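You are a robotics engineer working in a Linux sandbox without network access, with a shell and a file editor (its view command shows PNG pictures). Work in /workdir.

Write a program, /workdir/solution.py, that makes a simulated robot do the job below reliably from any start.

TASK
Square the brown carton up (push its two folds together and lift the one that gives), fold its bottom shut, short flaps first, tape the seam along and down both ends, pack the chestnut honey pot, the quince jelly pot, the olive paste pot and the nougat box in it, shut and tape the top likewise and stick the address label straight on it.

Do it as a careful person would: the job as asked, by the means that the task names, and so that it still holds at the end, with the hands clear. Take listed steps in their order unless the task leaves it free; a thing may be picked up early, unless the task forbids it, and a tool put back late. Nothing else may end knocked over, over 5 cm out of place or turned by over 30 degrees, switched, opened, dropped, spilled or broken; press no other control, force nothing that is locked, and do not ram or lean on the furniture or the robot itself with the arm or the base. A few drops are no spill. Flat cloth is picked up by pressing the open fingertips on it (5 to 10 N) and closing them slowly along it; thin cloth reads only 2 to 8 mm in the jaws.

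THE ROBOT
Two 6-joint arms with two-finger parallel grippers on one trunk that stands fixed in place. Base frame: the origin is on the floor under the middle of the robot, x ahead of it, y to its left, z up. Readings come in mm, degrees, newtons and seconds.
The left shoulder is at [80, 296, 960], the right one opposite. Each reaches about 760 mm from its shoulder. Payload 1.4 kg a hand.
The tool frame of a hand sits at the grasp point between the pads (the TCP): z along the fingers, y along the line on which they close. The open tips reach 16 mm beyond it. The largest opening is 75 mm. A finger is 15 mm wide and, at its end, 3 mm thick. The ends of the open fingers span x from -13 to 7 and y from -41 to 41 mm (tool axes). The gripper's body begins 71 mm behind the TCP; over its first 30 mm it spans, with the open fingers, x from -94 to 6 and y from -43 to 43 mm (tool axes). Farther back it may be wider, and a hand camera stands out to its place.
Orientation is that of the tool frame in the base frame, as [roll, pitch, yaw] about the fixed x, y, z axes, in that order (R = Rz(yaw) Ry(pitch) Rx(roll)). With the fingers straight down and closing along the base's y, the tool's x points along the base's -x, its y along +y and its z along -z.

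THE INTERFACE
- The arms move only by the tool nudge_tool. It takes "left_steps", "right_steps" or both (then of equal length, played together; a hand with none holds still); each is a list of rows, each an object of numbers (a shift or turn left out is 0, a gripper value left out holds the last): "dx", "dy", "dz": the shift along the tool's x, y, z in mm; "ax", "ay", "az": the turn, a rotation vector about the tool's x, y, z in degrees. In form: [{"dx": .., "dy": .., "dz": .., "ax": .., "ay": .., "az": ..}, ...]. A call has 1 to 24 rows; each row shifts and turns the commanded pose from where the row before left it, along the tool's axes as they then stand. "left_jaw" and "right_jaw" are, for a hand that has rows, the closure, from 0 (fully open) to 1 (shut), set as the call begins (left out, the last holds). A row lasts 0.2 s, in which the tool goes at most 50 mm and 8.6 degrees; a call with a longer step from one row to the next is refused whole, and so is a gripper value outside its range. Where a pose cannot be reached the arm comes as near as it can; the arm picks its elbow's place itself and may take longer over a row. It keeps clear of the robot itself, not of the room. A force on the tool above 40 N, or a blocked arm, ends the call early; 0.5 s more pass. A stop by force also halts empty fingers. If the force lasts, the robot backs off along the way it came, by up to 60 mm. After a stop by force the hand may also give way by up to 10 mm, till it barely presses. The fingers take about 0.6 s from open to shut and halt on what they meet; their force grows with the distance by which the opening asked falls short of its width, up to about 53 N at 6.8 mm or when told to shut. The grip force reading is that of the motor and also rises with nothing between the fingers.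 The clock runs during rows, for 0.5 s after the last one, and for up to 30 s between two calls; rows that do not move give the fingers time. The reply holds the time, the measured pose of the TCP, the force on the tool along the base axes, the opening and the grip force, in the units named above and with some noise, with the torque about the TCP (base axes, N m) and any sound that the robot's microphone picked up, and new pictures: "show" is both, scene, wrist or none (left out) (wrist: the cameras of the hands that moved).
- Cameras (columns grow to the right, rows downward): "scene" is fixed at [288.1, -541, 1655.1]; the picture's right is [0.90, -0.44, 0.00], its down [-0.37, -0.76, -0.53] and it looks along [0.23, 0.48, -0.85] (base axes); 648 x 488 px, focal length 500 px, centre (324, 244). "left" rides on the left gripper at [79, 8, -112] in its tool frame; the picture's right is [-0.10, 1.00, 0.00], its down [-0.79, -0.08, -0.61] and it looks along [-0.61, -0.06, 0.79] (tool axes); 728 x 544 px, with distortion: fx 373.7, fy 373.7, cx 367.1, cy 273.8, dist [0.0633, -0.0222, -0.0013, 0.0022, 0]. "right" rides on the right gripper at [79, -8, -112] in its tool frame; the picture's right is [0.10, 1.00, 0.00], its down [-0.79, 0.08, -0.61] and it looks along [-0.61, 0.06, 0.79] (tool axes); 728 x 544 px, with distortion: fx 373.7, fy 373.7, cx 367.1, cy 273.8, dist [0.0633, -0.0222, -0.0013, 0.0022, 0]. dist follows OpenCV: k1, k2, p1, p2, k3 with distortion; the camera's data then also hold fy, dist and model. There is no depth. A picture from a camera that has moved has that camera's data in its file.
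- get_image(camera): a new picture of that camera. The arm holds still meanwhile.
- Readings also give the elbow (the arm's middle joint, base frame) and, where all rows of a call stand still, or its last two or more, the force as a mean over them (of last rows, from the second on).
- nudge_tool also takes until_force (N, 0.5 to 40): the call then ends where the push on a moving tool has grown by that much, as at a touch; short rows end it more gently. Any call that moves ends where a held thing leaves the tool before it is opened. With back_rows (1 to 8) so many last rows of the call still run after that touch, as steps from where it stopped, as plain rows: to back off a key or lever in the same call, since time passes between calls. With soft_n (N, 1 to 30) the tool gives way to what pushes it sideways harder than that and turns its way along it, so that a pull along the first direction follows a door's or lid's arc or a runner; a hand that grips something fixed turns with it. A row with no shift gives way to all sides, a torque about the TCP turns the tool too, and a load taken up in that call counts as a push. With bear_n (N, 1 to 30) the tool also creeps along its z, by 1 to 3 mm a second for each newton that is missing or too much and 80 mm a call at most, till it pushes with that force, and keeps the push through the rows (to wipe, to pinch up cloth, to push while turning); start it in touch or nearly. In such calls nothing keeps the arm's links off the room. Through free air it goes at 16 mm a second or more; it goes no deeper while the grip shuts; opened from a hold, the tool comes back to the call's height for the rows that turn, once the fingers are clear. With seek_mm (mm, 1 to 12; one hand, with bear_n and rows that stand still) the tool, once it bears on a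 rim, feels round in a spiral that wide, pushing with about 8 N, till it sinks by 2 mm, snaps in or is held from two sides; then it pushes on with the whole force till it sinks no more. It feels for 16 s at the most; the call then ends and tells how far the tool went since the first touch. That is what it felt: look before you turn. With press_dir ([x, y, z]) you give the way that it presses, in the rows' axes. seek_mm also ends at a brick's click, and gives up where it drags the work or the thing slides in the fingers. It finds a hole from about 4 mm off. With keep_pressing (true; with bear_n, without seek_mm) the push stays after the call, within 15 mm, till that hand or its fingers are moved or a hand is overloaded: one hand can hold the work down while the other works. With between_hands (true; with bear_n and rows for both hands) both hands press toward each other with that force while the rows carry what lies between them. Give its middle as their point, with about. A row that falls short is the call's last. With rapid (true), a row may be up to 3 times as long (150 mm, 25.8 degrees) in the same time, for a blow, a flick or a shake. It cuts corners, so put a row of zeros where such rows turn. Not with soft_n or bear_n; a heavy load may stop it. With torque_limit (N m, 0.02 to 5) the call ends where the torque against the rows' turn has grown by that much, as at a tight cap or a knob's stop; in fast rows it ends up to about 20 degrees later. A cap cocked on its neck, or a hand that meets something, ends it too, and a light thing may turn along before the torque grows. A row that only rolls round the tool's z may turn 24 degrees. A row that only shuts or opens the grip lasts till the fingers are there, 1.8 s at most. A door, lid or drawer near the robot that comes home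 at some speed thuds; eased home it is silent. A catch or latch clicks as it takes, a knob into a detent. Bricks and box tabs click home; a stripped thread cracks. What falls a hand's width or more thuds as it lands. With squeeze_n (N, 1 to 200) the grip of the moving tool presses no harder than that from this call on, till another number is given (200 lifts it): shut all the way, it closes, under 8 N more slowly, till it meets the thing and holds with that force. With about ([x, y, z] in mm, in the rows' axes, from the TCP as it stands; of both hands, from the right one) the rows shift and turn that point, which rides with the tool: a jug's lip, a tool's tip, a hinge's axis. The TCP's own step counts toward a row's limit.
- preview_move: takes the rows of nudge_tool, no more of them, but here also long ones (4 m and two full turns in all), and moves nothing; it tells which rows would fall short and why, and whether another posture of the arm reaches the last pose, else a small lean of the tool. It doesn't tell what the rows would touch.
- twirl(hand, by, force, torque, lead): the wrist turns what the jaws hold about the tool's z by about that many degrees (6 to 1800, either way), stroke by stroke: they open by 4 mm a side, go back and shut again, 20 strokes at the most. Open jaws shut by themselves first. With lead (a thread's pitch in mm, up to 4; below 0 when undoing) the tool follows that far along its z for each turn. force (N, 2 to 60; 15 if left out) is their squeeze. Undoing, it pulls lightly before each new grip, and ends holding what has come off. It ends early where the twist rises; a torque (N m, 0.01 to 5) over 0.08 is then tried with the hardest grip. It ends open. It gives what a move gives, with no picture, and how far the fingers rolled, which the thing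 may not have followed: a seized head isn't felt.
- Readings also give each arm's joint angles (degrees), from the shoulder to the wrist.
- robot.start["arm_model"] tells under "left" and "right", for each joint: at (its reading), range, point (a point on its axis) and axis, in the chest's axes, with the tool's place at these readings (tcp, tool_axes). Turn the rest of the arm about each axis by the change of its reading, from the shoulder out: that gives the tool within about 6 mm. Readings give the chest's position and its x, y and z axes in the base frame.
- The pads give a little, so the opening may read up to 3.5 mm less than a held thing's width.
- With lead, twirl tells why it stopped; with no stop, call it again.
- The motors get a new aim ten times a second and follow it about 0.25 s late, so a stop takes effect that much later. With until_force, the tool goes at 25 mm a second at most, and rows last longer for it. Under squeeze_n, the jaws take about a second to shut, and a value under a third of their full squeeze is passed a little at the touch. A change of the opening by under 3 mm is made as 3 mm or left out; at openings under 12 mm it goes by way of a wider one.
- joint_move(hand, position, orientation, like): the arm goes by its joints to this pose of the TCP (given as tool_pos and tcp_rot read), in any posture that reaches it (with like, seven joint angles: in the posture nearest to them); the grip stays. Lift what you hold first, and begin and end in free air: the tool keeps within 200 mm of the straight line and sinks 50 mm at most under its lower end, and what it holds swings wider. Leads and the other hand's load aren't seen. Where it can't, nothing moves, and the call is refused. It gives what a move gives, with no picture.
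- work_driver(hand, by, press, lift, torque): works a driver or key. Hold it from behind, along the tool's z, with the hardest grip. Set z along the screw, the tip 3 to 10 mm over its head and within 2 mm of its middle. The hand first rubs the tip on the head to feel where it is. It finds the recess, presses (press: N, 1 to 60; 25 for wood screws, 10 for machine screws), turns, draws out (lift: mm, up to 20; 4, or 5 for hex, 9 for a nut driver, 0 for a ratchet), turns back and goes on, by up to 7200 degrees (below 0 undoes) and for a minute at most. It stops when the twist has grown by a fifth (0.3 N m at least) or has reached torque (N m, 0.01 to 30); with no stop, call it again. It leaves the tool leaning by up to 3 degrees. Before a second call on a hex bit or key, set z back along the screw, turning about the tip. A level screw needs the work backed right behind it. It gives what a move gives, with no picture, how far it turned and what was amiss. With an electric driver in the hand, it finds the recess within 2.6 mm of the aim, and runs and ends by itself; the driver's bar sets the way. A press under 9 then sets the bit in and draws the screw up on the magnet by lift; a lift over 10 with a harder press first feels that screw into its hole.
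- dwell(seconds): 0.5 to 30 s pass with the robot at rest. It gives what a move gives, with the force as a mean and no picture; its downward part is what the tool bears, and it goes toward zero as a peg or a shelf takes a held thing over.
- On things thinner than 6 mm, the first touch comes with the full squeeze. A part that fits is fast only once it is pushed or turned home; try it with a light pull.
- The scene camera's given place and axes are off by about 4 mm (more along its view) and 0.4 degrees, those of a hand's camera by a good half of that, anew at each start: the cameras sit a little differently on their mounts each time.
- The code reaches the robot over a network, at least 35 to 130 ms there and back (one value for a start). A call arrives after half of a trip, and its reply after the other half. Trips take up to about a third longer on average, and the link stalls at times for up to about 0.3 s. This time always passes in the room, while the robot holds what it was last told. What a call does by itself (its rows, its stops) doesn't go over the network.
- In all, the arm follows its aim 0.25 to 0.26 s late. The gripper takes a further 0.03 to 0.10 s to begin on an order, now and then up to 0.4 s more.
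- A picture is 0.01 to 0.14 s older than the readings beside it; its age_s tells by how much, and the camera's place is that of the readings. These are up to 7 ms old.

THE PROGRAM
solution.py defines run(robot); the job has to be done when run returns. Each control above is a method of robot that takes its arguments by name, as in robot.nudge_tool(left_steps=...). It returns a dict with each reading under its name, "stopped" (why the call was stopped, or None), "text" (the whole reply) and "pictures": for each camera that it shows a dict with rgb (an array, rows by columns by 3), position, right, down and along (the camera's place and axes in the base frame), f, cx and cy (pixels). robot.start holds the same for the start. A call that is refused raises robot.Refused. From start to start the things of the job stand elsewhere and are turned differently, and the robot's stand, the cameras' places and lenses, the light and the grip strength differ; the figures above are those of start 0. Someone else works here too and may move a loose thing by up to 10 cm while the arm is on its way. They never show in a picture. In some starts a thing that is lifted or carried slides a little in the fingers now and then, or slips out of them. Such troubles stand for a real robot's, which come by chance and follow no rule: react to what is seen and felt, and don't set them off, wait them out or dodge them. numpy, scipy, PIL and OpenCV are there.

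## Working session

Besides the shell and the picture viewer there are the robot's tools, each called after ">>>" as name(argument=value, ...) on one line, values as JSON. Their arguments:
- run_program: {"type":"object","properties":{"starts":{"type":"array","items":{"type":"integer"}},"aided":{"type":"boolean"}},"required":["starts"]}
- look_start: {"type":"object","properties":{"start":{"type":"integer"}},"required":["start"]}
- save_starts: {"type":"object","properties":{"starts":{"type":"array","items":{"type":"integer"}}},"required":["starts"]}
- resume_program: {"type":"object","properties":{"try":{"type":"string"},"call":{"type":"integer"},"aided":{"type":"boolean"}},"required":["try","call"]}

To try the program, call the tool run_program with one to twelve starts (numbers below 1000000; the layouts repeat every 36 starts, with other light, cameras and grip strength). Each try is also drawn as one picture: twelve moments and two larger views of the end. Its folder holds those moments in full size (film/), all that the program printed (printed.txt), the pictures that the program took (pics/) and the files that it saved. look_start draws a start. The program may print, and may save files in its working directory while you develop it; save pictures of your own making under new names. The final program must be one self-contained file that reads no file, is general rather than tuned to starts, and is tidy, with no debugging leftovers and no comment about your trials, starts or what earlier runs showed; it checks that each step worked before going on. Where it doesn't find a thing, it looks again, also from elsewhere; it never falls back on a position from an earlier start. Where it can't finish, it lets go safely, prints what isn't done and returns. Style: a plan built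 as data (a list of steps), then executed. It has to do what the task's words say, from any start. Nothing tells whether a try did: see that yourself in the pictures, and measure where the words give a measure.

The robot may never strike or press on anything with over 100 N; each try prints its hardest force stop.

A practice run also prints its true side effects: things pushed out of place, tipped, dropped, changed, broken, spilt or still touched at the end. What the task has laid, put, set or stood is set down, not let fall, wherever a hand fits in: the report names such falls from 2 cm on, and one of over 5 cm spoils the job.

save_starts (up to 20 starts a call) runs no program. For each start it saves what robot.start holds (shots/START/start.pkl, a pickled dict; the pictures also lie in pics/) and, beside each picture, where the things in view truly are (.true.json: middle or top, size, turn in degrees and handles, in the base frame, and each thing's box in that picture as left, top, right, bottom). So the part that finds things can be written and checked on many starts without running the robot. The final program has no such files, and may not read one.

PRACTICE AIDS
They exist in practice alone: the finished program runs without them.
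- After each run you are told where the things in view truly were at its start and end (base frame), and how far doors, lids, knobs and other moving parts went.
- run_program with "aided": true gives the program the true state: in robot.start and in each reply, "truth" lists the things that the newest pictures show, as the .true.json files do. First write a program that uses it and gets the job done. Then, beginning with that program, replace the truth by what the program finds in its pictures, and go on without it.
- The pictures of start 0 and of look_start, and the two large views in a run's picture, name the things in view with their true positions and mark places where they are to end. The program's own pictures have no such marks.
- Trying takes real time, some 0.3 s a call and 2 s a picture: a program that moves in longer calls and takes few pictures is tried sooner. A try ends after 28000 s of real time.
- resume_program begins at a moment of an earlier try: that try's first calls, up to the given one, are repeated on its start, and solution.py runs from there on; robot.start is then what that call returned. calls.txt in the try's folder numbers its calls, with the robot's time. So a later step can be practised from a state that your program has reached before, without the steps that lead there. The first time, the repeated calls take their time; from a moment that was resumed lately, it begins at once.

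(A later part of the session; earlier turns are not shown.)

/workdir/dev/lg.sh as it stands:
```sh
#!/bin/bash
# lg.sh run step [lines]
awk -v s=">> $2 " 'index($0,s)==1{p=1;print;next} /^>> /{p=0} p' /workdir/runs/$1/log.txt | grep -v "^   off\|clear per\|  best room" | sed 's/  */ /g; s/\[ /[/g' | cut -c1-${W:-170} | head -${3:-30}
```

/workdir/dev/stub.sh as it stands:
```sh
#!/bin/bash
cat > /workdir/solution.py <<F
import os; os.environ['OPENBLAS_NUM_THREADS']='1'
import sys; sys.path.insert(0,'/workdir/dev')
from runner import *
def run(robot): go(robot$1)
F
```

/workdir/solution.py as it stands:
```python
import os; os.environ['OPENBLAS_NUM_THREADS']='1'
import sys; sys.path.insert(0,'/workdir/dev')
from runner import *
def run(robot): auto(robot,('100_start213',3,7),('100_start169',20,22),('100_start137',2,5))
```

```bash
cd /workdir; cat src/c_rig.py
```

```text
# ---------------------------------------------------------------- the robot

ARM_SPREAD = vec(.7, .7, .7, 2, 2, 2.5, 8, 5, 4, .3, .3, 2.5, 2, 3.5, .25, .25, .25)
SCENE_SPREAD = vec(3, 3, 4, .3, .3, .3)
MAY_TOUCH = np.repeat([24, 24, 14, 8, 3, 3, 0, 0, 0, 0], 2)


class Arm:
    """What is known of one arm. Its errors: joint zeros, shift and tilt of its base, shift and turn of its camera."""

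    def __init__(self, hand, start):
        self.hand, self.taken_at, self.aim_known = hand, None, False
        self.carry()
        self.note(start)
        self.aim = self.read
        self.given_mount = inverse(self.read) @ camera_frame(start['pictures'][hand])
        self.calibrate(np.zeros(len(ARM_SPREAD)))

    def carry(self, name=None, load=np.zeros((0, 4))):
        """Notes what rides with the tool, and balls that cover it in the tool's axes."""
        self.carried, self.load = name, load

    def unpack(self, errors):
        shoulder = shoulder_axis(self.hand)
        base = pose(shoulder + errors[6:9], turn([errors[9], errors[10] - 0.85, 0])) @ pose(-shoulder)
        return errors[:6], base, nudged(self.given_mount, errors[11:])

    def calibrate(self, errors):
        self.errors = errors
        self.offset, self.base, self.mount = self.unpack(errors)

    def note(self, reply):
        rotation = Rotation.from_euler('xyz', reply[self.hand + '_tcp_rot'], degrees=True).as_matrix()
        self.read = pose(reply[self.hand + '_tool_pos'], rotation)
        self.width, self.force = reply[self.hand + '_width'], np.array(reply[self.hand + '_wrist_force'])

    def angles(self, read):
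        """True joint angles at a tool frame as the robot reads it."""
        q = solve(self.hand, read)[0] + self.offset
        return q + sag(q)

    def reading(self, q):
        return forward(self.hand, q - sag(q - sag(q)) - self.offset)

    def forward(self, q):
        return self.base @ forward(self.hand, q)

    def camera(self, q_read, errors):
        offset, base, mount = self.unpack(errors)
        return base @ forward(self.hand, q_read + offset + sag(q_read + offset)) @ mount

    @property
    def q(self):
        return self.angles(self.read)

    @property
    def q_goal(self):
        return self.angles(self.aim)

    @property
    def tool(self):
        return self.forward(self.q)

    @property
    def goal(self):
        return self.forward(self.q_goal)

    @property
    def lag(self):
        return self.goal[:3, 3] - self.tool[:3, 3]

    def balls(self, q=None, width=None):
        riding = [body_balls(self.hand), self.load, finger_balls(self.width if width is None else width)]
        middles, radii = arm_balls(self.hand, self.q if q is None else q, np.vstack(riding))
        return place(self.base, middles), radii

    def reach(self, frames):
        """True joint angles for tool frames, and the room that the joints have left."""
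        q, room = solve(self.hand, inverse(self.base) @ frames)
        return q, np.minimum(room, np.minimum(q - self.offset - LIMITS[:, 0], LIMITS[:, 1] - q + self.offset).min(-1))


def row_between(a, b):
    step = inverse(a) @ b
    numbers = np.r_[step[:3, 3], turn_of(step[:3, :3])]
    return {key: round(float(n), 4) for key, n in zip(('dx', 'dy', 'dz', 'ax', 'ay', 'az'), numbers)}


class Rig:
    """Moves the arms, takes pictures and keeps the blocks that stand for the things around."""

    def __init__(self, robot):
        self.robot, self.random = robot, np.random.default_rng(0)
        self.arms = {hand: Arm(hand, robot.start) for hand in HANDS}
        self.casts = {name: colour_cast(picture['rgb']) for name, picture in robot.start['pictures'].items()}
        self.scene_error = np.zeros(6)
        self.things, self.heard, self.leeway = {}, [], 0.0

    def __getitem__(self, hand):
        return self.arms[hand]

    # ---- seeing

    def picture(self, camera):
        view = View(camera, self.robot.get_image(camera=camera)['pictures'][camera], self.casts[camera])
        if camera in HANDS:
            arm = self[camera]
            view.q = solve(camera, view.read @ inverse(arm.given_mount))[0]
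            view.hidden |= view.outline(own_hand_parts(arm.width), arm.mount, grow=8)
        view.frame = self.camera_pose(view)
        for hand in HANDS:
            if hand != camera:
                view.hide_balls(*self[hand].balls())
        view.hidden |= view.outline([box.corners() for box in TRUNK[:1]], grow=2) * (view.frame[0, 3] < 400)
        return view

    def camera_pose(self, view, errors=None):
        """A camera's true frame, given the errors of the left arm, the right arm and the scene camera."""
        errors = np.r_[self[LEFT].errors, self[RIGHT].errors, self.scene_error] if errors is None else errors
        if view.q is None:
            return nudged(view.read, errors[-6:])
        return self[view.camera].camera(view.q, errors[:-6].reshape(2, -1)[HANDS.index(view.camera)])

    # ---- keeping clear

    @contextmanager
    def keeping_free(self, room):
        """For a while, ways keep out of this room too."""
        self.things['free'] = room
        try:
            yield
        finally:
            del self.things['free']

    def clearance(self, hand, q, skip=(), width=None, work=None, other=None, apart=8.0):
        """Least distance from an arm at q (..., 6) to the things, the table, the trunk and the other arm.

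        work: blocks that the fingertips may touch; then they may touch the table too.
        """
        middles, radii = self[hand].balls(q, width)
        gap = middles[..., 2] - TABLE
        if work is not None:
            for box in work:
                gap = np.minimum(gap, box.distance(middles))
            gap[..., -len(MAY_TOUCH):] += MAY_TOUCH
        for name, boxes in [('trunk', TRUNK), *self.things.items()]:
            if name not in (*skip, self[LEFT].carried, self[RIGHT].carried):
                for box in boxes:
                    gap = np.minimum(gap, box.distance(middles))
        if 'other' not in skip:
            theirs, their_radii = self[LEFT if hand == RIGHT else RIGHT].balls(other)
            square = ((middles ** 2).sum(-1)[..., None] + (theirs ** 2).sum(-1)[..., None, :]
                      - 2 * middles @ np.swapaxes(theirs, -1, -2))
            gap = np.minimum(gap, (np.sqrt(np.maximum(square, 0)) - their_radii).min(-1) - apart)
        for which in HANDS:
            base = norm(middles - shoulder_axis(which) + 20 * Z) - 73
            gap[..., UPPER.stop:] = np.minimum(gap, base)[..., UPPER.stop:]
        load = slice(-len(MAY_TOUCH) - len(self[hand].load), -len(MAY_TOUCH))
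        for part, links in ((RIDING, UPPER), (load, LOWER)):
            own = norm(middles[..., part, None, :] - middles[..., None, links, :]) - radii[links]
            gap[..., part] = np.minimum(gap[..., part], own.min(-1))
        return (gap - radii).min(-1)

    def choose(self, hand, ways, cost, skip=(), width=None, work=None, margin=15.0, need=4.0, **others):
        """Of many ways (n, k, 4, 4) to do a thing, the cheapest that the hand can follow in the clear: its index."""
        q, room = self[hand].reach(ways)
        room = room.min(1)
        cost = cost + 3 * np.maximum(14 - room, 0) + 0.5 * np.maximum(np.abs(q[..., 4] - 90).max(1) - 50, 0)
        jumps = (np.abs(np.diff(q, axis=1)).max(-1) > 100) & (norm(np.diff(ways[..., :3, 3], axis=1)) < 80)
        order = np.argsort(cost)
        order = order[((room > 5) & ~jumps.any(1))[order]][:1500]
        best, least = None, np.inf
        for part in np.array_split(order, len(order) // 30 + 1):
            if not len(part) or cost[part[0]] > least:
                break
            gap = self.clearance(hand, q[part], skip, width, work, **others).min(1)
            total = np.where(gap < need - self.leeway, np.inf, cost[part] + 3 * np.maximum(margin - gap, 0))
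            if total.min() < least:
                best, least = part[total.argmin()], total.min()
                self.chosen = vec(room[best], gap[total.argmin()], least)
        if best is None:
            raise NoRoom(f'the {hand} hand has no room at {ways[0, 0, :3, 3].round()}')
        return best

    def joint_line(self, hand, a, b, step, twist):
        """Joint angles along the line from a (left out) to b, so close that each is one row's way."""
        frames = forward(hand, np.linspace(a, b, 9))
        shift = norm(np.diff(frames[:, :3, 3], axis=0)).max()
        angle = norm(turn_of(np.swapaxes(frames[:-1, :3, :3], 1, 2) @ frames[1:, :3, :3])).max()
        return np.linspace(a, b, max(1, int(np.ceil(8 * max(shift / step, angle / twist)))) + 1)[1:]

    def route(self, hand, goal, margin=22.0, skip=(), tries=250):
        """Joint angles of waypoints on a clear way to the goal; None if no way is found."""
        arm = self[hand]
        ends = np.array([arm.q_goal, goal])
        tight = np.minimum(self.clearance(hand, ends, skip) - 2, margin)

        def clear(a, b):
            line = self.joint_line(hand, a, b, 15, 5)
            away = np.abs(line[:, None] - ends).max(-1)
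            need = np.minimum(margin, (tight + np.maximum(away - 2, 0) * 0.8).min(-1))
            return (self.clearance(hand, line, skip) >= need).all()

        def shortcut(points):
            kept = [0]
            while kept[-1] < len(points) - 1:
                kept.append(next(k for k in range(len(points) - 1, kept[-1], -1)
                                 if k == kept[-1] + 1 or clear(points[kept[-1]], points[k])))
            return [points[k] for k in kept[1:]]
        if clear(*ends):
            return [goal]
        trees = [[[end]] for end in ends]
        for attempt in range(tries):
            side = attempt % 2
            branch = trees[side][self.random.integers(len(trees[side])) if attempt > 7 else 0]
            tool = arm.forward(branch[-1])
            back = self.random.uniform(20, 130) * unit(Z * self.random.uniform(0, 2) - tool[:3, 2]
                                                       + self.random.normal(0, 0.6, 3) * (attempt > 1))
            point, room = arm.reach(shifted(tool, back))
            if room < 2 or attempt % 6 > 3:
                point = branch[-1] + self.random.uniform(0, 0.5) * (HOME - branch[-1]) + self.random.normal(0, 9, 6)
                point = np.clip(point, LIMITS[:, 0] + 8, LIMITS[:, 1] - 8)
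            if clear(branch[-1], point):
                trees[side].append(branch + [point])
                for far in sorted(trees[1 - side], key=lambda b: norm(b[-1] - point))[:3]:
                    if clear(point, far[-1]):
                        halves = (trees[0][-1], far) if side == 0 else (far, trees[1][-1])
                        return shortcut(halves[0] + halves[1][::-1])
        return None

    # ---- moving

    def synchronise(self, hand):
        """Where the commanded pose is only guessed at, makes it known by asking for the pose where the hand is."""
        arm = self[hand]
        if not arm.aim_known:
            angles = Rotation.from_matrix(arm.read[:3, :3]).as_euler('xyz', degrees=True)
            with suppress(self.robot.Refused):
                reply = self.robot.joint_move(hand=hand, position=arm.read[:3, 3].tolist(), orientation=angles.tolist(),
                                              like=np.insert(solve(hand, arm.read)[0], 2, 0).tolist())
                arm.aim, arm.aim_known = arm.read, True
                arm.note(reply)

    def play(self, rows, jaws=(), hold=0, **options):
        """Runs the arms through true joint angles, a row each."""
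        for hand, width in dict(jaws).items():
            options[hand + '_jaw'], self[hand].taken_at = float(np.clip(1 - width / 75, 0, 1)), None
        self.send({hand: [self[hand].reading(q) for q in line] for hand, line in rows.items()}, hold, options)

    def send(self, aims, hold, options, patience=8):
        """Commands tool frames. It goes on after a row that fell a little short, and after a loose thing left the fingers."""
        if any(aims.values()):
            aims = self.side_by_side(aims, {hand: self[hand].aim for hand in aims}, 48, 8.5)
        aims = {hand: [self[hand].aim, *frames] for hand, frames in aims.items()}
        aims = {hand: frames + frames[-1:] * hold for hand, frames in aims.items()}
        count = len(next(iter(aims.values()))) - 1
        for first in range(0, count, 24):
            steps = {hand + '_steps': [row_between(a, b) for a, b in zip(frames[first:first + 24], frames[first + 1:])]
                     for hand, frames in aims.items()}
            reply = self.reply = self.robot.nudge_tool(**steps, **options)
            self.heard += re.findall(r'\w+', ' '.join(re.findall(r'heard:(.*)', reply['text'])))
            for arm in self.arms.values():
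                arm.note(reply)
            for hand, frames in aims.items():
                self[hand].aim = frames[min(first + 24, count)]
            if reply['stopped'] or 'out of reach' in reply['text']:
                aims = {hand: aims.get(hand, [self[hand].aim] * (count + 1)) for hand in HANDS}
                slid = re.search(r'row (?P<row>\d+) \((?P<hand>\w+) hand.*left the tool', reply['stopped'] or '')
                short = re.search(r'(?P<hand>\w+) hand out of reach.*\(row (?P<row>\d+):.*short by (?P<by>\d+)', reply['text'])
                cause = slid if reply['stopped'] else short
                done = first + int(cause['row']) if cause else 0
                for hand, arm in self.arms.items():
                    arm.aim, arm.aim_known = aims[hand][done] if cause and not slid else arm.read, False
                    self.synchronise(hand)
                if not (cause and patience) or (self[slid['hand']].taken_at is not None if slid else int(short['by']) > 12):
                    raise Stopped(reply['stopped'] or 'an arm has fallen short')
                if not slid:
                    aims[short['hand']][done] = self[short['hand']].aim
                return self.send({hand: frames[done:] for hand, frames in aims.items()}, 0, options, patience - 1)

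    def side_by_side(self, ways, starts, step, twist, least=1):
        """For each hand as many tool frames, a row apart, on straight lines through the frames of its way."""
        ways = {hand: [starts[hand]] + list(np.reshape(way, (-1, 4, 4))) for hand, way in ways.items()}
        frames = {hand: [] for hand in ways}
        for k in range(1, len(next(iter(ways.values())))):
            count = max(least * (k == 1), *(len(between(way[k - 1], way[k], step, twist)) for way in ways.values()))
            for hand, way in ways.items():
                change = change_between(way[k - 1], way[k])
                frames[hand] += [nudged(way[k - 1], change * n / count) for n in range(1, count + 1)]
        return {hand: np.array(line) for hand, line in frames.items()}

    def joints(self, hand, frames):
        q, room = self[hand].reach(frames)
        if room.min() < 0:
            raise Trouble(f'the {hand} hand does not reach {frames[room.argmin()][:3, 3].round()}')
        return q

    def move(self, ways, step=20.0, twist=6.0, **options):
        """Moves hands in straight lines through tool frames, side by side; each hand has as many."""
        frames = self.side_by_side(ways, {hand: self[hand].goal for hand in ways}, step, twist)
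        self.play({hand: self.joints(hand, line) for hand, line in frames.items()}, **options)

    def shift(self, hand, by, **options):
        self.move({hand: shifted(self[hand].goal, by)}, **options)

    def back_off(self, hand, distance):
        """Draws a hand back along its fingers, as far as it reaches."""
        frames = self[hand].goal @ pose(np.outer(np.linspace(0, -distance, 12), Z))
        self.move({hand: frames[np.cumprod(self[hand].reach(frames[1:])[1] > 0).sum()]})

    def grip(self, hand, width, hold=3, **options):
        self.play({hand: []}, jaws={hand: width}, hold=hold, **options)

    def travel(self, hand, target, step=36.0, twist=8.0, margin=22.0, skip=(), **options):
        """Takes a hand to a tool frame or to joint angles, around what is in the way; slowly where it passes close."""
        arm = self[hand]
        self.synchronise(hand)
        goal, room = (target, 0) if np.ndim(target) == 1 else arm.reach(target)
        if room < 0:
            raise Trouble(f'the {hand} hand does not reach {target[:3, 3].round()}')
        points = self.route(hand, goal, margin, skip) or self.route(hand, goal, margin / 3, skip, 800)
        if points is None:
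            raise Trouble(f'no clear way for the {hand} hand')
        rows = []
        for a, b in zip([arm.q_goal] + points, points):
            line = self.joint_line(hand, a, b, step / 3, twist / 3)
            rows += list(line[(self.clearance(hand, line, skip) < 22) | (np.arange(len(line))[::-1] % 3 == 0)])
        self.play({hand: rows}, **options)
        self.synchronise(hand)

    def settle(self, targets, within=1.5, rounds=2):
        """Takes out what is left between where the hands are and where they should be."""
        for _ in range(rounds):
            errors = {hand: change_between(self[hand].tool, target) for hand, target in targets.items()}
            if all(norm(e[:3]) < within and norm(e[3:]) < within / 2 for e in errors.values()):
                break
            limit = vec(8, 8, 8, 2.5, 2.5, 2.5)
            self.move({hand: nudged(self[hand].goal, np.clip(0.8 * e, -limit, limit)) for hand, e in errors.items()})

    def guide(self, hand, point):
        """Begins to lead a point of the tool closely, from where it is now; see glide."""
        arm = self[hand]
        arm.point, arm.led, arm.bias, arm.slack, arm.push = point, arm.tool, arm.q_goal - arm.q, np.zeros(6), np.zeros(3)

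    def glide(self, ways, forces=(), step=5.0, twist=3.0, **options):
        """Leads guided hands through tool frames, while they come to push with forces.

        The soft joints are led ahead by what the force and their friction take; what is still missed
        is learnt for the next stretch. Tells by how much each hand is off in the end.
        """
        forces = {hand: np.asarray(dict(forces).get(hand, 0 * Z), float) for hand in ways}
        rows, missed = {}, {}
        for hand, frames in self.side_by_side(ways, {hand: self[hand].led for hand in ways}, step, twist, 3).items():
            arm, line = self[hand], self.joints(hand, np.concatenate([[self[hand].led], frames]))
            rows[hand] = []
            for share, before, q in zip(np.linspace(0, 1, len(line))[1:], line, line[1:]):
                arm.slack = np.clip(arm.slack + 2 * (q - before), -STICK, STICK)
                push = arm.push + (forces[hand] - arm.push) * share
                rows[hand].append(q + arm.bias + arm.slack + GIVE * (push @ rates(hand, q, arm.point)[:3]))
            arm.led, arm.push = frames[-1], forces[hand]
        self.play(rows, **options)
        for hand, force in forces.items():
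            arm, weights = self[hand], vec(1, 1, 1, 3, 3, 3)
            missed[hand] = change_between(arm.tool @ pose(arm.point), arm.led @ pose(arm.point))
            free = missed[hand] - np.r_[force * (force @ missed[hand][:3]) / max(force @ force, 1e-6), 0, 0, 0]
            slopes = rates(hand, arm.q, arm.point) * weights[:, None]
            change = np.linalg.solve(slopes.T @ slopes + 0.5 * np.eye(6), slopes.T @ (free * weights))
            arm.bias = arm.bias + 0.7 * np.clip(change, -2.5, 2.5)
        return missed

    def feel(self, hand, frame, push, farthest=28.0, step=3.5):
        """Leads a guided hand on from a frame the way of a push, till it no longer follows. Tells how far it has got."""
        way, went = unit(push), []
        for depth in np.arange(0, farthest, step):
            went.append(depth - self.glide({hand: shifted(frame, depth * way)}, {hand: push})[hand][:3] @ way)
            if len(went) > 2 and went[-1] - went[-3] < step and depth - went[-1] > 3:
                break
        print('   feel', np.array(went), self[hand].force @ way)
        return went[-1]

    def look(self, hand, target, direction=-Z, distance=350.0, roll=None, pixel=(367, 150), margin=30.0, firm=1.0):
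        """A picture of the target from a clear place, as near as can be to the given line of sight."""
        arm, count = self[hand], 2500
        sight = unit(unit(direction) + self.random.normal(0, 1, (count, 3)) * self.random.uniform(0, 0.5, (count, 1)))
        far = distance * self.random.uniform(0.8, 1.3, count)
        own_sight = arm.mount[:3, :3] @ vec((pixel[0] - 367) / 374, (pixel[1] - 274) / 374, 1)
        rotation = axes(sight, self.random.normal(0, 1, (count, 3))) @ axes(own_sight, X).T
        q, room = arm.reach(pose(target - sight * far[:, None] - rotation @ arm.mount[:3, 3], rotation))
        cost = firm * np.degrees(np.arccos(np.clip(sight @ unit(direction), -1, 1))) + 40 * np.abs(np.log(far / distance))
        cost += 0.04 * np.abs(q - arm.q).sum(1) if roll is None else 0.3 * np.abs(q[:, 5] - roll)
        order = [k for k in np.argsort(cost) if room[k] > 6 and 25 < q[k, 4] < 155][:150]
        free = [k for k, gap in zip(order, self.clearance(hand, q[order])) if gap > margin] if order else []
        for k in free[:4]:
            if self.route(hand, q[k], tries=60) is not None:
                self.travel(hand, q[k], hold=2)
                return self.picture(hand)
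        return None

    def tour(self, hand, target, count):
        """Pictures of the target from postures that differ as much as can be."""
        arm, views = self[hand], []
        q = self.random.uniform([-60, -30, 20, -70, 35, -110], [100, 90, 165, 80, 145, 110], (120000, 6))
        camera = arm.forward(q) @ arm.mount
        seen = np.einsum('nij,ni->nj', camera[:, :3, :3], target - camera[:, :3, 3])
        across, down = (seen[:, :2] / np.maximum(seen[:, 2:], 1)).T
        steep = camera[:, 2, 3] - target[2] > 0.6 * norm(seen)
        q = q[steep & (seen[:, 2] > 220) & (norm(seen) < 520) & (np.abs(across) < 0.3) & (np.abs(down + 0.27) < 0.15)]
        q = q[self.clearance(hand, q) > 28]
        picked = list(q[:1])
        while 0 < len(picked) < min(count, len(q)):
            picked.append(q[norm((q[:, None] - picked) * vec(1, 1.3, 1.3, 1, .8, .5)).min(1).argmax()])
        while picked:
            goal = picked.pop(int(norm(picked - arm.q).argmin()))
            if self.route(hand, goal, tries=60) is not None:
                self.travel(hand, goal, hold=2)
                views.append(self.picture(hand))
        return views

    def park(self, hand, **options):
        self.travel(hand, HOME, **options)


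HOME = vec(-25, -15, 110, 72, 90, 0)
```

```bash
cd /workdir; dev/stub.sh
```

```text
(no output)
```

>>> run_program(starts=[216,218,221,223,224,227], aided=true)

```text
start 216: the program ran to its end; ended at 1563 s after 870 calls; force stops 0; side effects: none; picture: runs/106_start216/film.png
truly, at the start (base frame, mm): brown carton middle [441.0, -71.0, 722.0], turned -73.0 degrees; chestnut honey pot middle [611.0, 291.0, 753.0], turned 149.0 degrees; brown carton inside top [398.0, -84.0, 803.0], turned -73.0 degrees; quince jelly pot middle [414.0, 142.0, 753.0], turned -2.0 degrees; olive paste pot middle [475.0, 221.0, 753.0], turned -7.0 degrees; nougat box middle [464.0, 318.0, 755.0], turned 105.0 degrees; address label middle [606.0, 160.0, 795.0], turned -95.0 degrees; brown carton left bottom flap middle [348.0, -68.0, 728.0], turned to 0.0 degrees (shut 90.0, open 0.0); brown carton front bottom flap middle [353.0, -98.0, 722.0], turned to 0.0 degrees (shut 90.0, open 0.0); brown carton left wall middle [432.0, -42.0, 728.0], turned to 2.0 degrees (shut 90.0, open 0.0); brown carton back bottom flap middle [400.0, -251.0, 731.0], turned to 0.0 degrees (shut 90.0, open 0.0); brown carton left top flap middle [515.0, -17.0, 728.0], turned to 0.0 degrees (shut 90.0, open 0.0); brown carton front top flap middle [528.0, -45.0, 722.0], turned to 0.0 degrees (shut 90.0, open 0.0); brown carton back wall middle [487.0, -224.0, 731.0], turned to 178.0 degrees (shut 90.0, open 0.0); brown carton back top flap middle [575.0, -197.0, 731.0], turned to 0.0 degrees (shut 90.0, open 0.0)
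truly, at the end (base frame, mm): brown carton middle [356.0, -163.0, 772.0], turned 123.0 degrees; address label middle [398.0, -132.0, 825.0], turned -146.0 degrees; brown carton front top flap middle [391.0, -141.0, 823.0], turned to 90.2 degrees (shut 90.0, open 0.0); brown carton left top flap middle [464.0, -179.0, 819.0], turned to 89.9 degrees (shut 90.0, open 0.0); brown carton left wall middle [486.0, -213.0, 772.0], turned to 89.8 degrees (shut 90.0, open 0.0); red tape gun middle [537.0, -452.0, 749.0], turned 22.0 degrees; brown carton back top flap middle [460.0, -96.0, 823.0], turned to 90.2 degrees (shut 90.0, open 0.0); brown carton front bottom flap middle [391.0, -141.0, 722.0], turned to 90.0 degrees (shut 90.0, open 0.0); brown carton right top flap middle [387.0, -59.0, 819.0], turned to 89.9 degrees (shut 90.0, open 0.0)
truly, parts that move: brown carton left bottom flap turns from 90 (shut) to 0 (open) degrees: 0 at the start, -0.4 to 99 on the way, 89.7 at the end; brown carton front bottom flap turns from 90 (shut) to 0 (open) degrees: 0 at the start, -3.1 to 90.3 on the way, 90 at the end; brown carton left wall turns from 90 (shut) to 0 (open) degrees: 2 at the start, 2 to 129.5 on the way, 89.8 at the end; brown carton back bottom flap turns from 90 (shut) to 0 (open) degrees: 0 at the start, -60.2 to 90.3 on the way, 90 at the end; brown carton left top flap turns from 90 (shut) to 0 (open) degrees: 0 at the start, -28.6 to 97.1 on the way, 89.9 at the end; brown carton front top flap turns from 90 (shut) to 0 (open) degrees: 0 at the start, 0 to 90.3 on the way, 90.2 at the end; brown carton back wall turns from 90 (shut) to 0 (open) degrees: 178 at the start, 50.5 to 178 on the way, 90.2 at the end; brown carton back top flap turns from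 90 (shut) to 0 (open) degrees: 0 at the start, -1.2 to 90.3 on the way, 90.2 at the end
done 2010s cpu59

start 218: the program ran to its end; ended at 1838 s after 1025 calls; force stops 0; side effects: none; picture: runs/106_start218/film.png
truly, at the start (base frame, mm): brown carton middle [445.0, -230.0, 722.0], turned -90.0 degrees; chestnut honey pot middle [449.0, 18.0, 753.0], turned 155.0 degrees; brown carton inside top [400.0, -230.0, 803.0], turned -90.0 degrees; quince jelly pot middle [357.0, 73.0, 753.0], turned -109.0 degrees; olive paste pot middle [455.0, 130.0, 753.0], turned 30.0 degrees; nougat box middle [476.0, -73.0, 755.0], turned 83.0 degrees; address label middle [560.0, -10.0, 795.0], turned -90.0 degrees; brown carton left bottom flap middle [357.0, -200.0, 728.0], turned to 0.0 degrees (shut 90.0, open 0.0); brown carton front bottom flap middle [354.0, -230.0, 722.0], turned to 0.0 degrees (shut 90.0, open 0.0); brown carton left wall middle [445.0, -200.0, 728.0], turned to 2.0 degrees (shut 90.0, open 0.0); brown carton back bottom flap middle [354.0, -390.0, 731.0], turned to 0.0 degrees (shut 90.0, open 0.0); brown carton left top flap middle [532.0, -200.0, 728.0], turned to 0.0 degrees (shut 90.0, open 0.0); brown carton front top flap middle [536.0, -230.0, 722.0], turned to 0.0 degrees (shut 90.0, open 0.0); brown carton back wall middle [445.0, -390.0, 731.0], turned to 178.0 degrees (shut 90.0, open 0.0); brown carton right bottom flap middle [357.0, -420.0, 725.0], turned to -0.0 degrees (shut 90.0, open 0.0); brown carton right wall middle [445.0, -420.0, 725.0], turned to 2.0 degrees (shut 90.0, open 0.0)
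truly, at the end (base frame, mm): brown carton middle [336.0, -281.0, 772.0], turned 121.0 degrees; address label middle [378.0, -249.0, 825.0], turned -147.0 degrees; brown carton front top flap middle [371.0, -260.0, 823.0], turned to 90.2 degrees (shut 90.0, open 0.0); brown carton left top flap middle [440.0, -298.0, 819.0], turned to 89.9 degrees (shut 90.0, open 0.0); brown carton right top flap middle [370.0, -174.0, 819.0], turned to 89.9 degrees (shut 90.0, open 0.0); brown carton back top flap middle [439.0, -212.0, 823.0], turned to 90.1 degrees (shut 90.0, open 0.0); brown carton left wall middle [463.0, -332.0, 772.0], turned to 87.8 degrees (shut 90.0, open 0.0); brown carton right wall middle [348.0, -140.0, 772.0], turned to 87.8 degrees (shut 90.0, open 0.0); brown carton back wall middle [474.0, -192.0, 772.0], turned to 92.2 degrees (shut 90.0, open 0.0); red tape gun middle [467.0, -617.0, 749.0], turned 10.0 degrees; small sauce bottle middle [440.0, 679.0, 800.0], turned -90.0 degrees
truly, parts that move: brown carton left bottom flap turns from 90 (shut) to 0 (open) degrees: 0 at the start, -1.2 to 98.9 on the way, 89.7 at the end; brown carton front bottom flap turns from 90 (shut) to 0 (open) degrees: 0 at the start, -1.1 to 90.3 on the way, 90 at the end; brown carton left wall turns from 90 (shut) to 0 (open) degrees: 2 at the start, 2 to 133 on the way, 87.8 at the end; brown carton back bottom flap turns from 90 (shut) to 0 (open) degrees: 0 at the start, -57.1 to 90.3 on the way, 90 at the end; brown carton left top flap turns from 90 (shut) to 0 (open) degrees: 0 at the start, -28 to 96.2 on the way, 89.9 at the end; brown carton front top flap turns from 90 (shut) to 0 (open) degrees: 0 at the start, -0.4 to 90.3 on the way, 90.2 at the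 end; brown carton back wall turns from 90 (shut) to 0 (open) degrees: 178 at the start, 47 to 178 on the way, 92.2 at the end; brown carton right bottom flap turns from 90 (shut) to 0 (open) degrees: -0 at the start, -14.2 to 98.6 on the way, 89.7 at the end
done 2280s cpu74

start 221: the program ran to its end; ended at 1642 s after 899 calls; force stops 0; side effects: none; picture: runs/106_start221/film.png
truly, at the start (base frame, mm): brown carton middle [368.0, -72.0, 722.0], turned -85.0 degrees; chestnut honey pot middle [424.0, 147.0, 753.0], turned -100.0 degrees; brown carton inside top [324.0, -76.0, 803.0], turned -85.0 degrees; quince jelly pot middle [435.0, 317.0, 753.0], turned -91.0 degrees; olive paste pot middle [496.0, 233.0, 753.0], turned 62.0 degrees; nougat box middle [328.0, 273.0, 755.0], turned -130.0 degrees; address label middle [591.0, 113.0, 795.0], turned -116.0 degrees; brown carton left bottom flap middle [279.0, -49.0, 728.0], turned to 0.0 degrees (shut 90.0, open 0.0); brown carton front bottom flap middle [277.0, -79.0, 722.0], turned to 0.0 degrees (shut 90.0, open 0.0); brown carton left wall middle [366.0, -42.0, 728.0], turned to 2.0 degrees (shut 90.0, open 0.0); brown carton left top flap middle [453.0, -35.0, 728.0], turned to 0.0 degrees (shut 90.0, open 0.0); brown carton back bottom flap middle [290.0, -239.0, 731.0], turned to 0.0 degrees (shut 90.0, open 0.0); brown carton front top flap middle [459.0, -65.0, 722.0], turned to 0.0 degrees (shut 90.0, open 0.0); brown carton back wall middle [381.0, -232.0, 731.0], turned to 178.0 degrees (shut 90.0, open 0.0); brown carton right bottom flap middle [296.0, -269.0, 725.0], turned to -0.0 degrees (shut 90.0, open 0.0); brown carton right wall middle [383.0, -262.0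, 725.0], turned to 2.0 degrees (shut 90.0, open 0.0)
truly, at the end (base frame, mm): brown carton middle [351.0, -167.0, 772.0], turned 123.0 degrees; address label middle [443.0, -104.0, 826.0], turned -148.0 degrees; brown carton front top flap middle [385.0, -145.0, 823.0], turned to 90.1 degrees (shut 90.0, open 0.0); brown carton left top flap middle [458.0, -182.0, 819.0], turned to 89.9 degrees (shut 90.0, open 0.0); brown carton left wall middle [480.0, -217.0, 772.0], turned to 90.0 degrees (shut 90.0, open 0.0); red tape gun middle [481.0, -506.0, 749.0], turned 15.0 degrees; brown carton back top flap middle [454.0, -101.0, 823.0], turned to 90.2 degrees (shut 90.0, open 0.0); brown carton front bottom flap middle [385.0, -145.0, 722.0], turned to 90.0 degrees (shut 90.0, open 0.0)
truly, parts that move: brown carton left bottom flap turns from 90 (shut) to 0 (open) degrees: 0 at the start, -0.4 to 97.6 on the way, 89.7 at the end; brown carton front bottom flap turns from 90 (shut) to 0 (open) degrees: 0 at the start, -3.3 to 90.3 on the way, 90 at the end; brown carton left wall turns from 90 (shut) to 0 (open) degrees: 2 at the start, 2 to 132.6 on the way, 90 at the end; brown carton left top flap turns from 90 (shut) to 0 (open) degrees: 0 at the start, -28.1 to 96.5 on the way, 89.9 at the end; brown carton back bottom flap turns from 90 (shut) to 0 (open) degrees: 0 at the start, -45.4 to 90.3 on the way, 90 at the end; brown carton front top flap turns from 90 (shut) to 0 (open) degrees: 0 at the start, -0.1 to 90.3 on the way, 90.1 at the end; brown carton back wall turns from 90 (shut) to 0 (open) degrees: 178 at the start, 47.4 to 178 on the way, 90 at the end; brown carton right bottom flap turns from 90 (shut) to 0 (open) degrees: -0 at the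 start, -3.8 to 97.6 on the way, 89.7 at the end
done 2108s cpu69

start 223: the program ran to its end; ended at 1671 s after 958 calls; force stops 0; side effects: none; picture: runs/106_start223/film.png
truly, at the start (base frame, mm): brown carton middle [444.0, -202.0, 722.0], turned -74.0 degrees; chestnut honey pot middle [536.0, 222.0, 753.0], turned 125.0 degrees; brown carton inside top [401.0, -214.0, 803.0], turned -74.0 degrees; quince jelly pot middle [382.0, 85.0, 753.0], turned -60.0 degrees; olive paste pot middle [435.0, -12.0, 753.0], turned -128.0 degrees; nougat box middle [482.0, 79.0, 755.0], turned 159.0 degrees; address label middle [598.0, 43.0, 795.0], turned -90.0 degrees; brown carton left bottom flap middle [351.0, -197.0, 728.0], turned to 0.0 degrees (shut 90.0, open 0.0); brown carton front bottom flap middle [356.0, -227.0, 722.0], turned to 0.0 degrees (shut 90.0, open 0.0); brown carton left wall middle [435.0, -173.0, 728.0], turned to 2.0 degrees (shut 90.0, open 0.0); brown carton left top flap middle [519.0, -149.0, 728.0], turned to 0.0 degrees (shut 90.0, open 0.0); brown carton back bottom flap middle [400.0, -381.0, 731.0], turned to 0.0 degrees (shut 90.0, open 0.0); brown carton front top flap middle [532.0, -177.0, 722.0], turned to 0.0 degrees (shut 90.0, open 0.0); brown carton back wall middle [488.0, -356.0, 731.0], turned to 178.0 degrees (shut 90.0, open 0.0); brown carton back top flap middle [576.0, -331.0, 731.0], turned to 0.0 degrees (shut 90.0, open 0.0); small sauce bottle middle [490.0, 729.0, 800.0], turned -90.0 degrees
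truly, at the end (base frame, mm): brown carton middle [341.0, -218.0, 772.0], turned 120.0 degrees; address label middle [380.0, -193.0, 825.0], turned -149.0 degrees; brown carton front top flap middle [376.0, -198.0, 823.0], turned to 90.2 degrees (shut 90.0, open 0.0); brown carton left top flap middle [447.0, -238.0, 819.0], turned to 89.9 degrees (shut 90.0, open 0.0); brown carton left wall middle [468.0, -272.0, 772.0], turned to 89.4 degrees (shut 90.0, open 0.0); brown carton back top flap middle [446.0, -154.0, 823.0], turned to 90.1 degrees (shut 90.0, open 0.0); brown carton right top flap middle [375.0, -115.0, 819.0], turned to 89.9 degrees (shut 90.0, open 0.0); brown carton front bottom flap middle [376.0, -198.0, 722.0], turned to 90.0 degrees (shut 90.0, open 0.0); red tape gun middle [501.0, -531.0, 749.0], turned 10.0 degrees; brown carton right wall middle [354.0, -80.0, 772.0], turned to 89.4 degrees (shut 90.0, open 0.0); brown carton back wall middle [481.0, -134.0, 772.0], turned to 90.6 degrees (shut 90.0, open 0.0)
truly, parts that move: brown carton left bottom flap turns from 90 (shut) to 0 (open) degrees: 0 at the start, 0 to 101.4 on the way, 89.7 at the end; brown carton front bottom flap turns from 90 (shut) to 0 (open) degrees: 0 at the start, -3.2 to 90.3 on the way, 90 at the end; brown carton left wall turns from 90 (shut) to 0 (open) degrees: 2 at the start, 2 to 133.3 on the way, 89.4 at the end; brown carton left top flap turns from 90 (shut) to 0 (open) degrees: 0 at the start, -28.2 to 98.7 on the way, 89.9 at the end; brown carton back bottom flap turns from 90 (shut) to 0 (open) degrees: 0 at the start, -45 to 90.3 on the way, 90 at the end; brown carton front top flap turns from 90 (shut) to 0 (open) degrees: 0 at the start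, -0.4 to 90.3 on the way, 90.2 at the end; brown carton back wall turns from 90 (shut) to 0 (open) degrees: 178 at the start, 46.7 to 178 on the way, 90.6 at the end; brown carton back top flap turns from 90 (shut) to 0 (open) degrees: 0 at the start, -7.5 to 90.3 on the way, 90.1 at the end
done 2133s cpu66

start 224: the program ran to its end; ended at 1578 s after 865 calls; force stops 0; side effects: none; picture: runs/106_start224/film.png
truly, at the start (base frame, mm): brown carton middle [449.0, -50.0, 722.0], turned -77.0 degrees; chestnut honey pot middle [427.0, 157.0, 753.0], turned -100.0 degrees; brown carton inside top [406.0, -60.0, 803.0], turned -77.0 degrees; quince jelly pot middle [399.0, 242.0, 753.0], turned -33.0 degrees; olive paste pot middle [341.0, 353.0, 753.0], turned 53.0 degrees; nougat box middle [469.0, 353.0, 755.0], turned 147.0 degrees; address label middle [590.0, 212.0, 795.0], turned -89.0 degrees; brown carton left bottom flap middle [358.0, -41.0, 728.0], turned to 0.0 degrees (shut 90.0, open 0.0); brown carton front bottom flap middle [360.0, -71.0, 722.0], turned to 0.0 degrees (shut 90.0, open 0.0); brown carton left wall middle [443.0, -21.0, 728.0], turned to 2.0 degrees (shut 90.0, open 0.0); brown carton back bottom flap middle [396.0, -227.0, 731.0], turned to 0.0 degrees (shut 90.0, open 0.0); brown carton left top flap middle [528.0, -2.0, 728.0], turned to 0.0 degrees (shut 90.0, open 0.0); brown carton back wall middle [485.0, -206.0, 731.0], turned to 178.0 degrees (shut 90.0, open 0.0); brown carton front top flap middle [539.0, -30.0, 722.0], turned to 0.0 degrees (shut 90.0, open 0.0); brown carton back top flap middle [574.0, -186.0, 731.0], turned to 0.0 degrees (shut 90.0, open 0.0)
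truly, at the end (base frame, mm): brown carton middle [352.0, -166.0, 772.0], turned 123.0 degrees; address label middle [393.0, -140.0, 825.0], turned -148.0 degrees; brown carton front top flap middle [386.0, -144.0, 823.0], turned to 90.3 degrees (shut 90.0, open 0.0); red tape gun middle [452.0, -458.0, 749.0], turned 6.0 degrees; brown carton left top flap middle [459.0, -182.0, 819.0], turned to 90.0 degrees (shut 90.0, open 0.0); brown carton left wall middle [481.0, -216.0, 772.0], turned to 89.9 degrees (shut 90.0, open 0.0); brown carton right top flap middle [382.0, -62.0, 819.0], turned to 90.0 degrees (shut 90.0, open 0.0); brown carton front bottom flap middle [386.0, -144.0, 722.0], turned to 90.0 degrees (shut 90.0, open 0.0); brown carton back top flap middle [455.0, -100.0, 823.0], turned to 90.1 degrees (shut 90.0, open 0.0)
truly, parts that move: brown carton left bottom flap turns from 90 (shut) to 0 (open) degrees: 0 at the start, -0.3 to 98 on the way, 89.7 at the end; brown carton front bottom flap turns from 90 (shut) to 0 (open) degrees: 0 at the start, -3.7 to 90.3 on the way, 90 at the end; brown carton left wall turns from 90 (shut) to 0 (open) degrees: 2 at the start, 2 to 133.7 on the way, 89.9 at the end; brown carton back bottom flap turns from 90 (shut) to 0 (open) degrees: 0 at the start, -61.9 to 90.3 on the way, 90 at the end; brown carton left top flap turns from 90 (shut) to 0 (open) degrees: 0 at the start, -27.5 to 99.2 on the way, 90 at the end; brown carton back wall turns from 90 (shut) to 0 (open) degrees: 178 at the start, 46.3 to 178 on the way, 90.1 at the end; brown carton front top flap turns from 90 (shut) to 0 (open) degrees: 0 at the start, -0.6 to 90.3 on the way, 90.3 at the end; brown carton back top flap turns from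 90 (shut) to 0 (open) degrees: 0 at the start, -1.2 to 90.3 on the way, 90.1 at the end
done 2032s cpu58

start 227: the program ran to its end; ended at 1502 s after 818 calls; force stops 3, the hardest at 45 N; side effects: pk gun is still touched; picture: runs/106_start227/film.png
truly, at the start (base frame, mm): brown carton middle [326.0, -43.0, 722.0], turned -71.0 degrees; chestnut honey pot middle [355.0, 233.0, 753.0], turned -57.0 degrees; brown carton inside top [283.0, -57.0, 803.0], turned -71.0 degrees; quince jelly pot middle [348.0, 328.0, 753.0], turned -77.0 degrees; olive paste pot middle [438.0, 159.0, 753.0], turned -2.0 degrees; nougat box middle [271.0, 182.0, 755.0], turned 91.0 degrees; address label middle [562.0, 127.0, 795.0], turned -75.0 degrees; brown carton left bottom flap middle [233.0, -43.0, 728.0], turned to 0.0 degrees (shut 90.0, open 0.0); brown carton front bottom flap middle [239.0, -73.0, 722.0], turned to 0.0 degrees (shut 90.0, open 0.0); brown carton left wall middle [316.0, -14.0, 728.0], turned to 2.0 degrees (shut 90.0, open 0.0); brown carton back bottom flap middle [291.0, -224.0, 731.0], turned to 0.0 degrees (shut 90.0, open 0.0); brown carton left top flap middle [398.0, 14.0, 728.0], turned to 0.0 degrees (shut 90.0, open 0.0); brown carton back wall middle [378.0, -194.0, 731.0], turned to 178.0 degrees (shut 90.0, open 0.0); brown carton front top flap middle [412.0, -13.0, 722.0], turned to 0.0 degrees (shut 90.0, open 0.0); brown carton right bottom flap middle [305.0, -251.0, 725.0], turned to -0.0 degrees (shut 90.0, open 0.0); brown carton right wall middle [388.0, -223.0, 725.0], turned to 2.0 degrees (shut 90.0, open 0.0)
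truly, at the end (base frame, mm): brown carton middle [356.0, -165.0, 772.0], turned 122.0 degrees; address label middle [562.0, 127.0, 795.0], turned -75.0 degrees; red tape gun middle [428.0, -350.0, 841.0], turned -120.0 degrees; brown carton left top flap middle [464.0, -182.0, 821.0], turned to 87.3 degrees (shut 90.0, open 0.0); brown carton left wall middle [485.0, -216.0, 772.0], turned to 89.9 degrees (shut 90.0, open 0.0); brown carton front top flap middle [383.0, -148.0, 848.0], turned to 52.0 degrees (shut 90.0, open 0.0); brown carton back top flap middle [467.0, -95.0, 848.0], turned to 52.0 degrees (shut 90.0, open 0.0); brown carton right top flap middle [387.0, -62.0, 821.0], turned to 87.3 degrees (shut 90.0, open 0.0); brown carton back wall middle [495.0, -78.0, 772.0], turned to 90.1 degrees (shut 90.0, open 0.0); leaflet middle [793.0, -146.0, 853.0], turned -94.0 degrees
truly, parts that move: brown carton left bottom flap turns from 90 (shut) to 0 (open) degrees: 0 at the start, -0.3 to 98.9 on the way, 89.7 at the end; brown carton front bottom flap turns from 90 (shut) to 0 (open) degrees: 0 at the start, -3.4 to 90.3 on the way, 90 at the end; brown carton left wall turns from 90 (shut) to 0 (open) degrees: 2 at the start, 2 to 131.7 on the way, 89.9 at the end; brown carton back bottom flap turns from 90 (shut) to 0 (open) degrees: 0 at the start, -54.9 to 90.3 on the way, 90 at the end; brown carton left top flap turns from 90 (shut) to 0 (open) degrees: 0 at the start, -37.6 to 98.4 on the way, 87.3 at the end; brown carton back wall turns from 90 (shut) to 0 (open) degrees: 178 at the start, 48.3 to 178 on the way, 90.1 at the end; brown carton front top flap turns from 90 (shut) to 0 (open) degrees: 0 at the start, -1.8 to 90.3 on the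 way, 52 at the end; brown carton right bottom flap turns from 90 (shut) to 0 (open) degrees: -0 at the start, -8.7 to 99 on the way, 89.7 at the end
21 tape its top: ValueError('matmul: Input operand 0 does not have enough dimensions (has 0, gufunc core with signature (n?,k),(k,m?)->(n?,m?) requires 1)') @attempt/stand_back/put_back/put_gun 1933s cpu86
```

```bash
cd /workdir; cat dev/issues.sh; dev/issues.sh 106 | cut -c1-220 | head -60; W=200 dev/lg.sh 106_start227 21 70
```

```text
#!/bin/bash
for d in /workdir/runs/$1_*; do echo "# $(basename $d)"; awk '/^>> /{s=$2} /RETRY|STOP|out of reach|thud/{print s": "$0}' $d/log.txt | sed 's/  */ /g; s/out of reach, approached as far as the arm can: row [0-9]* //; s/; the commanded pose.*//; s/the arm would meet//' | awk '{k=$0; gsub(/[0-9. -]+/,"",k); k=$1 k; if(++n[k]<=2) print}' | cut -c1-${W:-130}; done
# 106_start216
# 106_start218
2: RETRY the chestnut honey pot is not in the fingers
5: #241 left hand (row 24:  the other arm; short by 12.0 mm and 0.0 degrees)
5: #244 left hand (row 2:  the other arm; short by 22.0 mm and 1.0 degrees)
5: RETRY an arm has fallen short
9: #466 right hand (row 9:  the other arm; short by 3.0 mm and 1.0 degrees)
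# 106_start221
10: RETRY the carton is not to be seen as it should be
# 106_start223
# 106_start224
3: #105 left hand (row 2:  the other arm; short by 5.0 mm and 0.0 degrees)
# 106_start227
10: STOP#422 stopped in row 13 (right hand): the force on the tool passed its limit at 45 N (the readings are from after th
10: RETRY stopped in row 13 (right hand): the force on the tool passed its limit at 45 N (the readings are from after the stop)
21: RETRY the tape does not take
21: STOP#773 stopped in row 3 (right hand): the force on the tool passed its limit at 43 N (the readings are from after the
21: STOP#783 stopped in row 3 (right hand): the force on the tool passed its limit at 41 N (the readings are from after the
21: RETRY the tape gun is not to be seen
>> 21 tape its top 1702s
 grasp [0.3 0.8 0.7 0.2 -0.2 -0.1] 21.8
 in hand [-0.3 0.4 -0.2 -0. 0. -0. ] 0.65
left [58.6 24.6 0. ] [368.8 -46.6 881.9] [30.7 -48.5 -81.9] [30.7 -48.5 -81.9]
 in hand [-0.3 -0. -0. -0.1 -11.2 -0.2] 0.28
 row -55 -40 -20 | -55 -4 -39 | F 3 2 -3 | L 2 0 15 | 0
 row -32 -42 -46 | -44 -5 -50 | F 5 2 -1 | L 3 0 16 | 0
 row -26 -44 -46 | -29 -2 -48 | F -5 -3 -7 | L 3 0 16 | 0
 feel [6.5 9.8 10.3 10.7 10.7] -6.228345518885851
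 row -20 -44 -46 | -7 0 -44 | F -3 1 -4 | L 2 0 17 | 0
 row -20 -42 -49 | -7 1 -45 | F -1 1 -2 | L 2 0 17 | 0
 row -20 -40 -52 | -7 1 -42 | F -1 1 -3 | L 4 -1 17 | 0
 row -20 -37 -55 | -6 1 -40 | F -2 1 -3 | L 3 0 17 | 0
 row -20 -33 -46 | -6 0 -31 | F -9 -2 -7 | L 2 0 15 | 0
 row -20 -21 -46 | -6 0 -21 | F -6 -1 -8 | L 2 0 15 | 0
 row -20 -9 -46 | -6 0 -8 | F -6 0 -8 | L 2 -1 16 | 0
 row -20 -4 -44 | -2 3 4 | F -5 -3 -5 | L 2 0 15 | 0
 row -22 14 -35 | -4 2 15 | F -4 -2 -5 | L 2 1 15 | 0
 row -70 14 -30 | -68 -1 15 | F 5 3 -4 | L 3 1 15 | 0
RETRY the tape does not take
 STOP#773 stopped in row 3 (right hand): the force on the tool passed its limit at 43 N (the readings are from after the
 STOP#783 stopped in row 3 (right hand): the force on the tool passed its limit at 41 N (the readings are from after the
 found (0.58, -90) (0.58, -90) (0.73, -90)
 found (0.6, -90) (0.6, -90) (0.73, -90)
 found (0.54, -90) (0.54, -90) (0.66, -90)
 found (0.52, -90) (0.52, -90) (0.66, -90)
 #804 v9 fit [420.6 -123.8 -147.8] o90 B[90 90 90 90] T[53 88 52 87] q0.66/410
RETRY the tape gun is not to be seen
21 tape its top: ValueError('matmul: Input operand 0 does not have enough dimensions (has 0, gufunc core with signature (n?,k),(k,m?)->(n?,m?) requires 1)') @attempt/stand_back/put_back/put_gun
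Traceback (most recent call last):
 File "/workdir/dev/main.py", line 1414, in attempt
 return step(self, *arguments)
 File "/workdir/dev/main.py", line 2484, in seal
 ajar, as_taken = self.carton, self.take_gun()
 ~~~~~~~~~~~~~^^
 File "/workdir/dev/main.py", line 2351, in take_gun
 self.find_gun()
 ~~~~~~~~~~~~~^^
 File "/workdir/dev/main.py", line 2309, in find_gun
 raise Trouble('the tape gun is not to be seen')
main.Trouble: the tape gun is not to be seen

During handling of the above exception, another exception occurred:

Traceback (most recent call last):
 File "/workdir/dev/runner.py", line 53, in go
 try: job.attempt(step,*a) if hasattr(job,'attempt') else step(job,*a)
 ~~~~~~~~~~~^^^^^^^^^
 File "/workdir/dev/main.py", line 1418, in attempt
 self.stand_back()
 ~~~~~~~~~~~~~~~^^
 File "/workdir/dev/main.py", line 1427, in stand_back
 action(hand)
 ~~~~~~^^^^^^
 File "/workdir/dev/main.py", line 1432, in put_back
 self.put_gun()
 ~~~~~~~~~~~~^^
 File "/workdir/dev/main.py", line 2467, in put_gun
 rig, frame = self.rig, self.gun @ GUN_HOLD
 ~~~~~~~~~^~~~~~~~~~
ValueError: matmul: Input operand 0 does not have enough dimensions (has 0, gufunc core with signature (n?,k),(k,m?)->(n?,m?) requires 1)
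 [fail] #818 lB90 C[356,-165,772] y122 t90 lw90 !red tape gun[428,-350,841] y-120 t41 bT52 fT52 lT87 rT87
```

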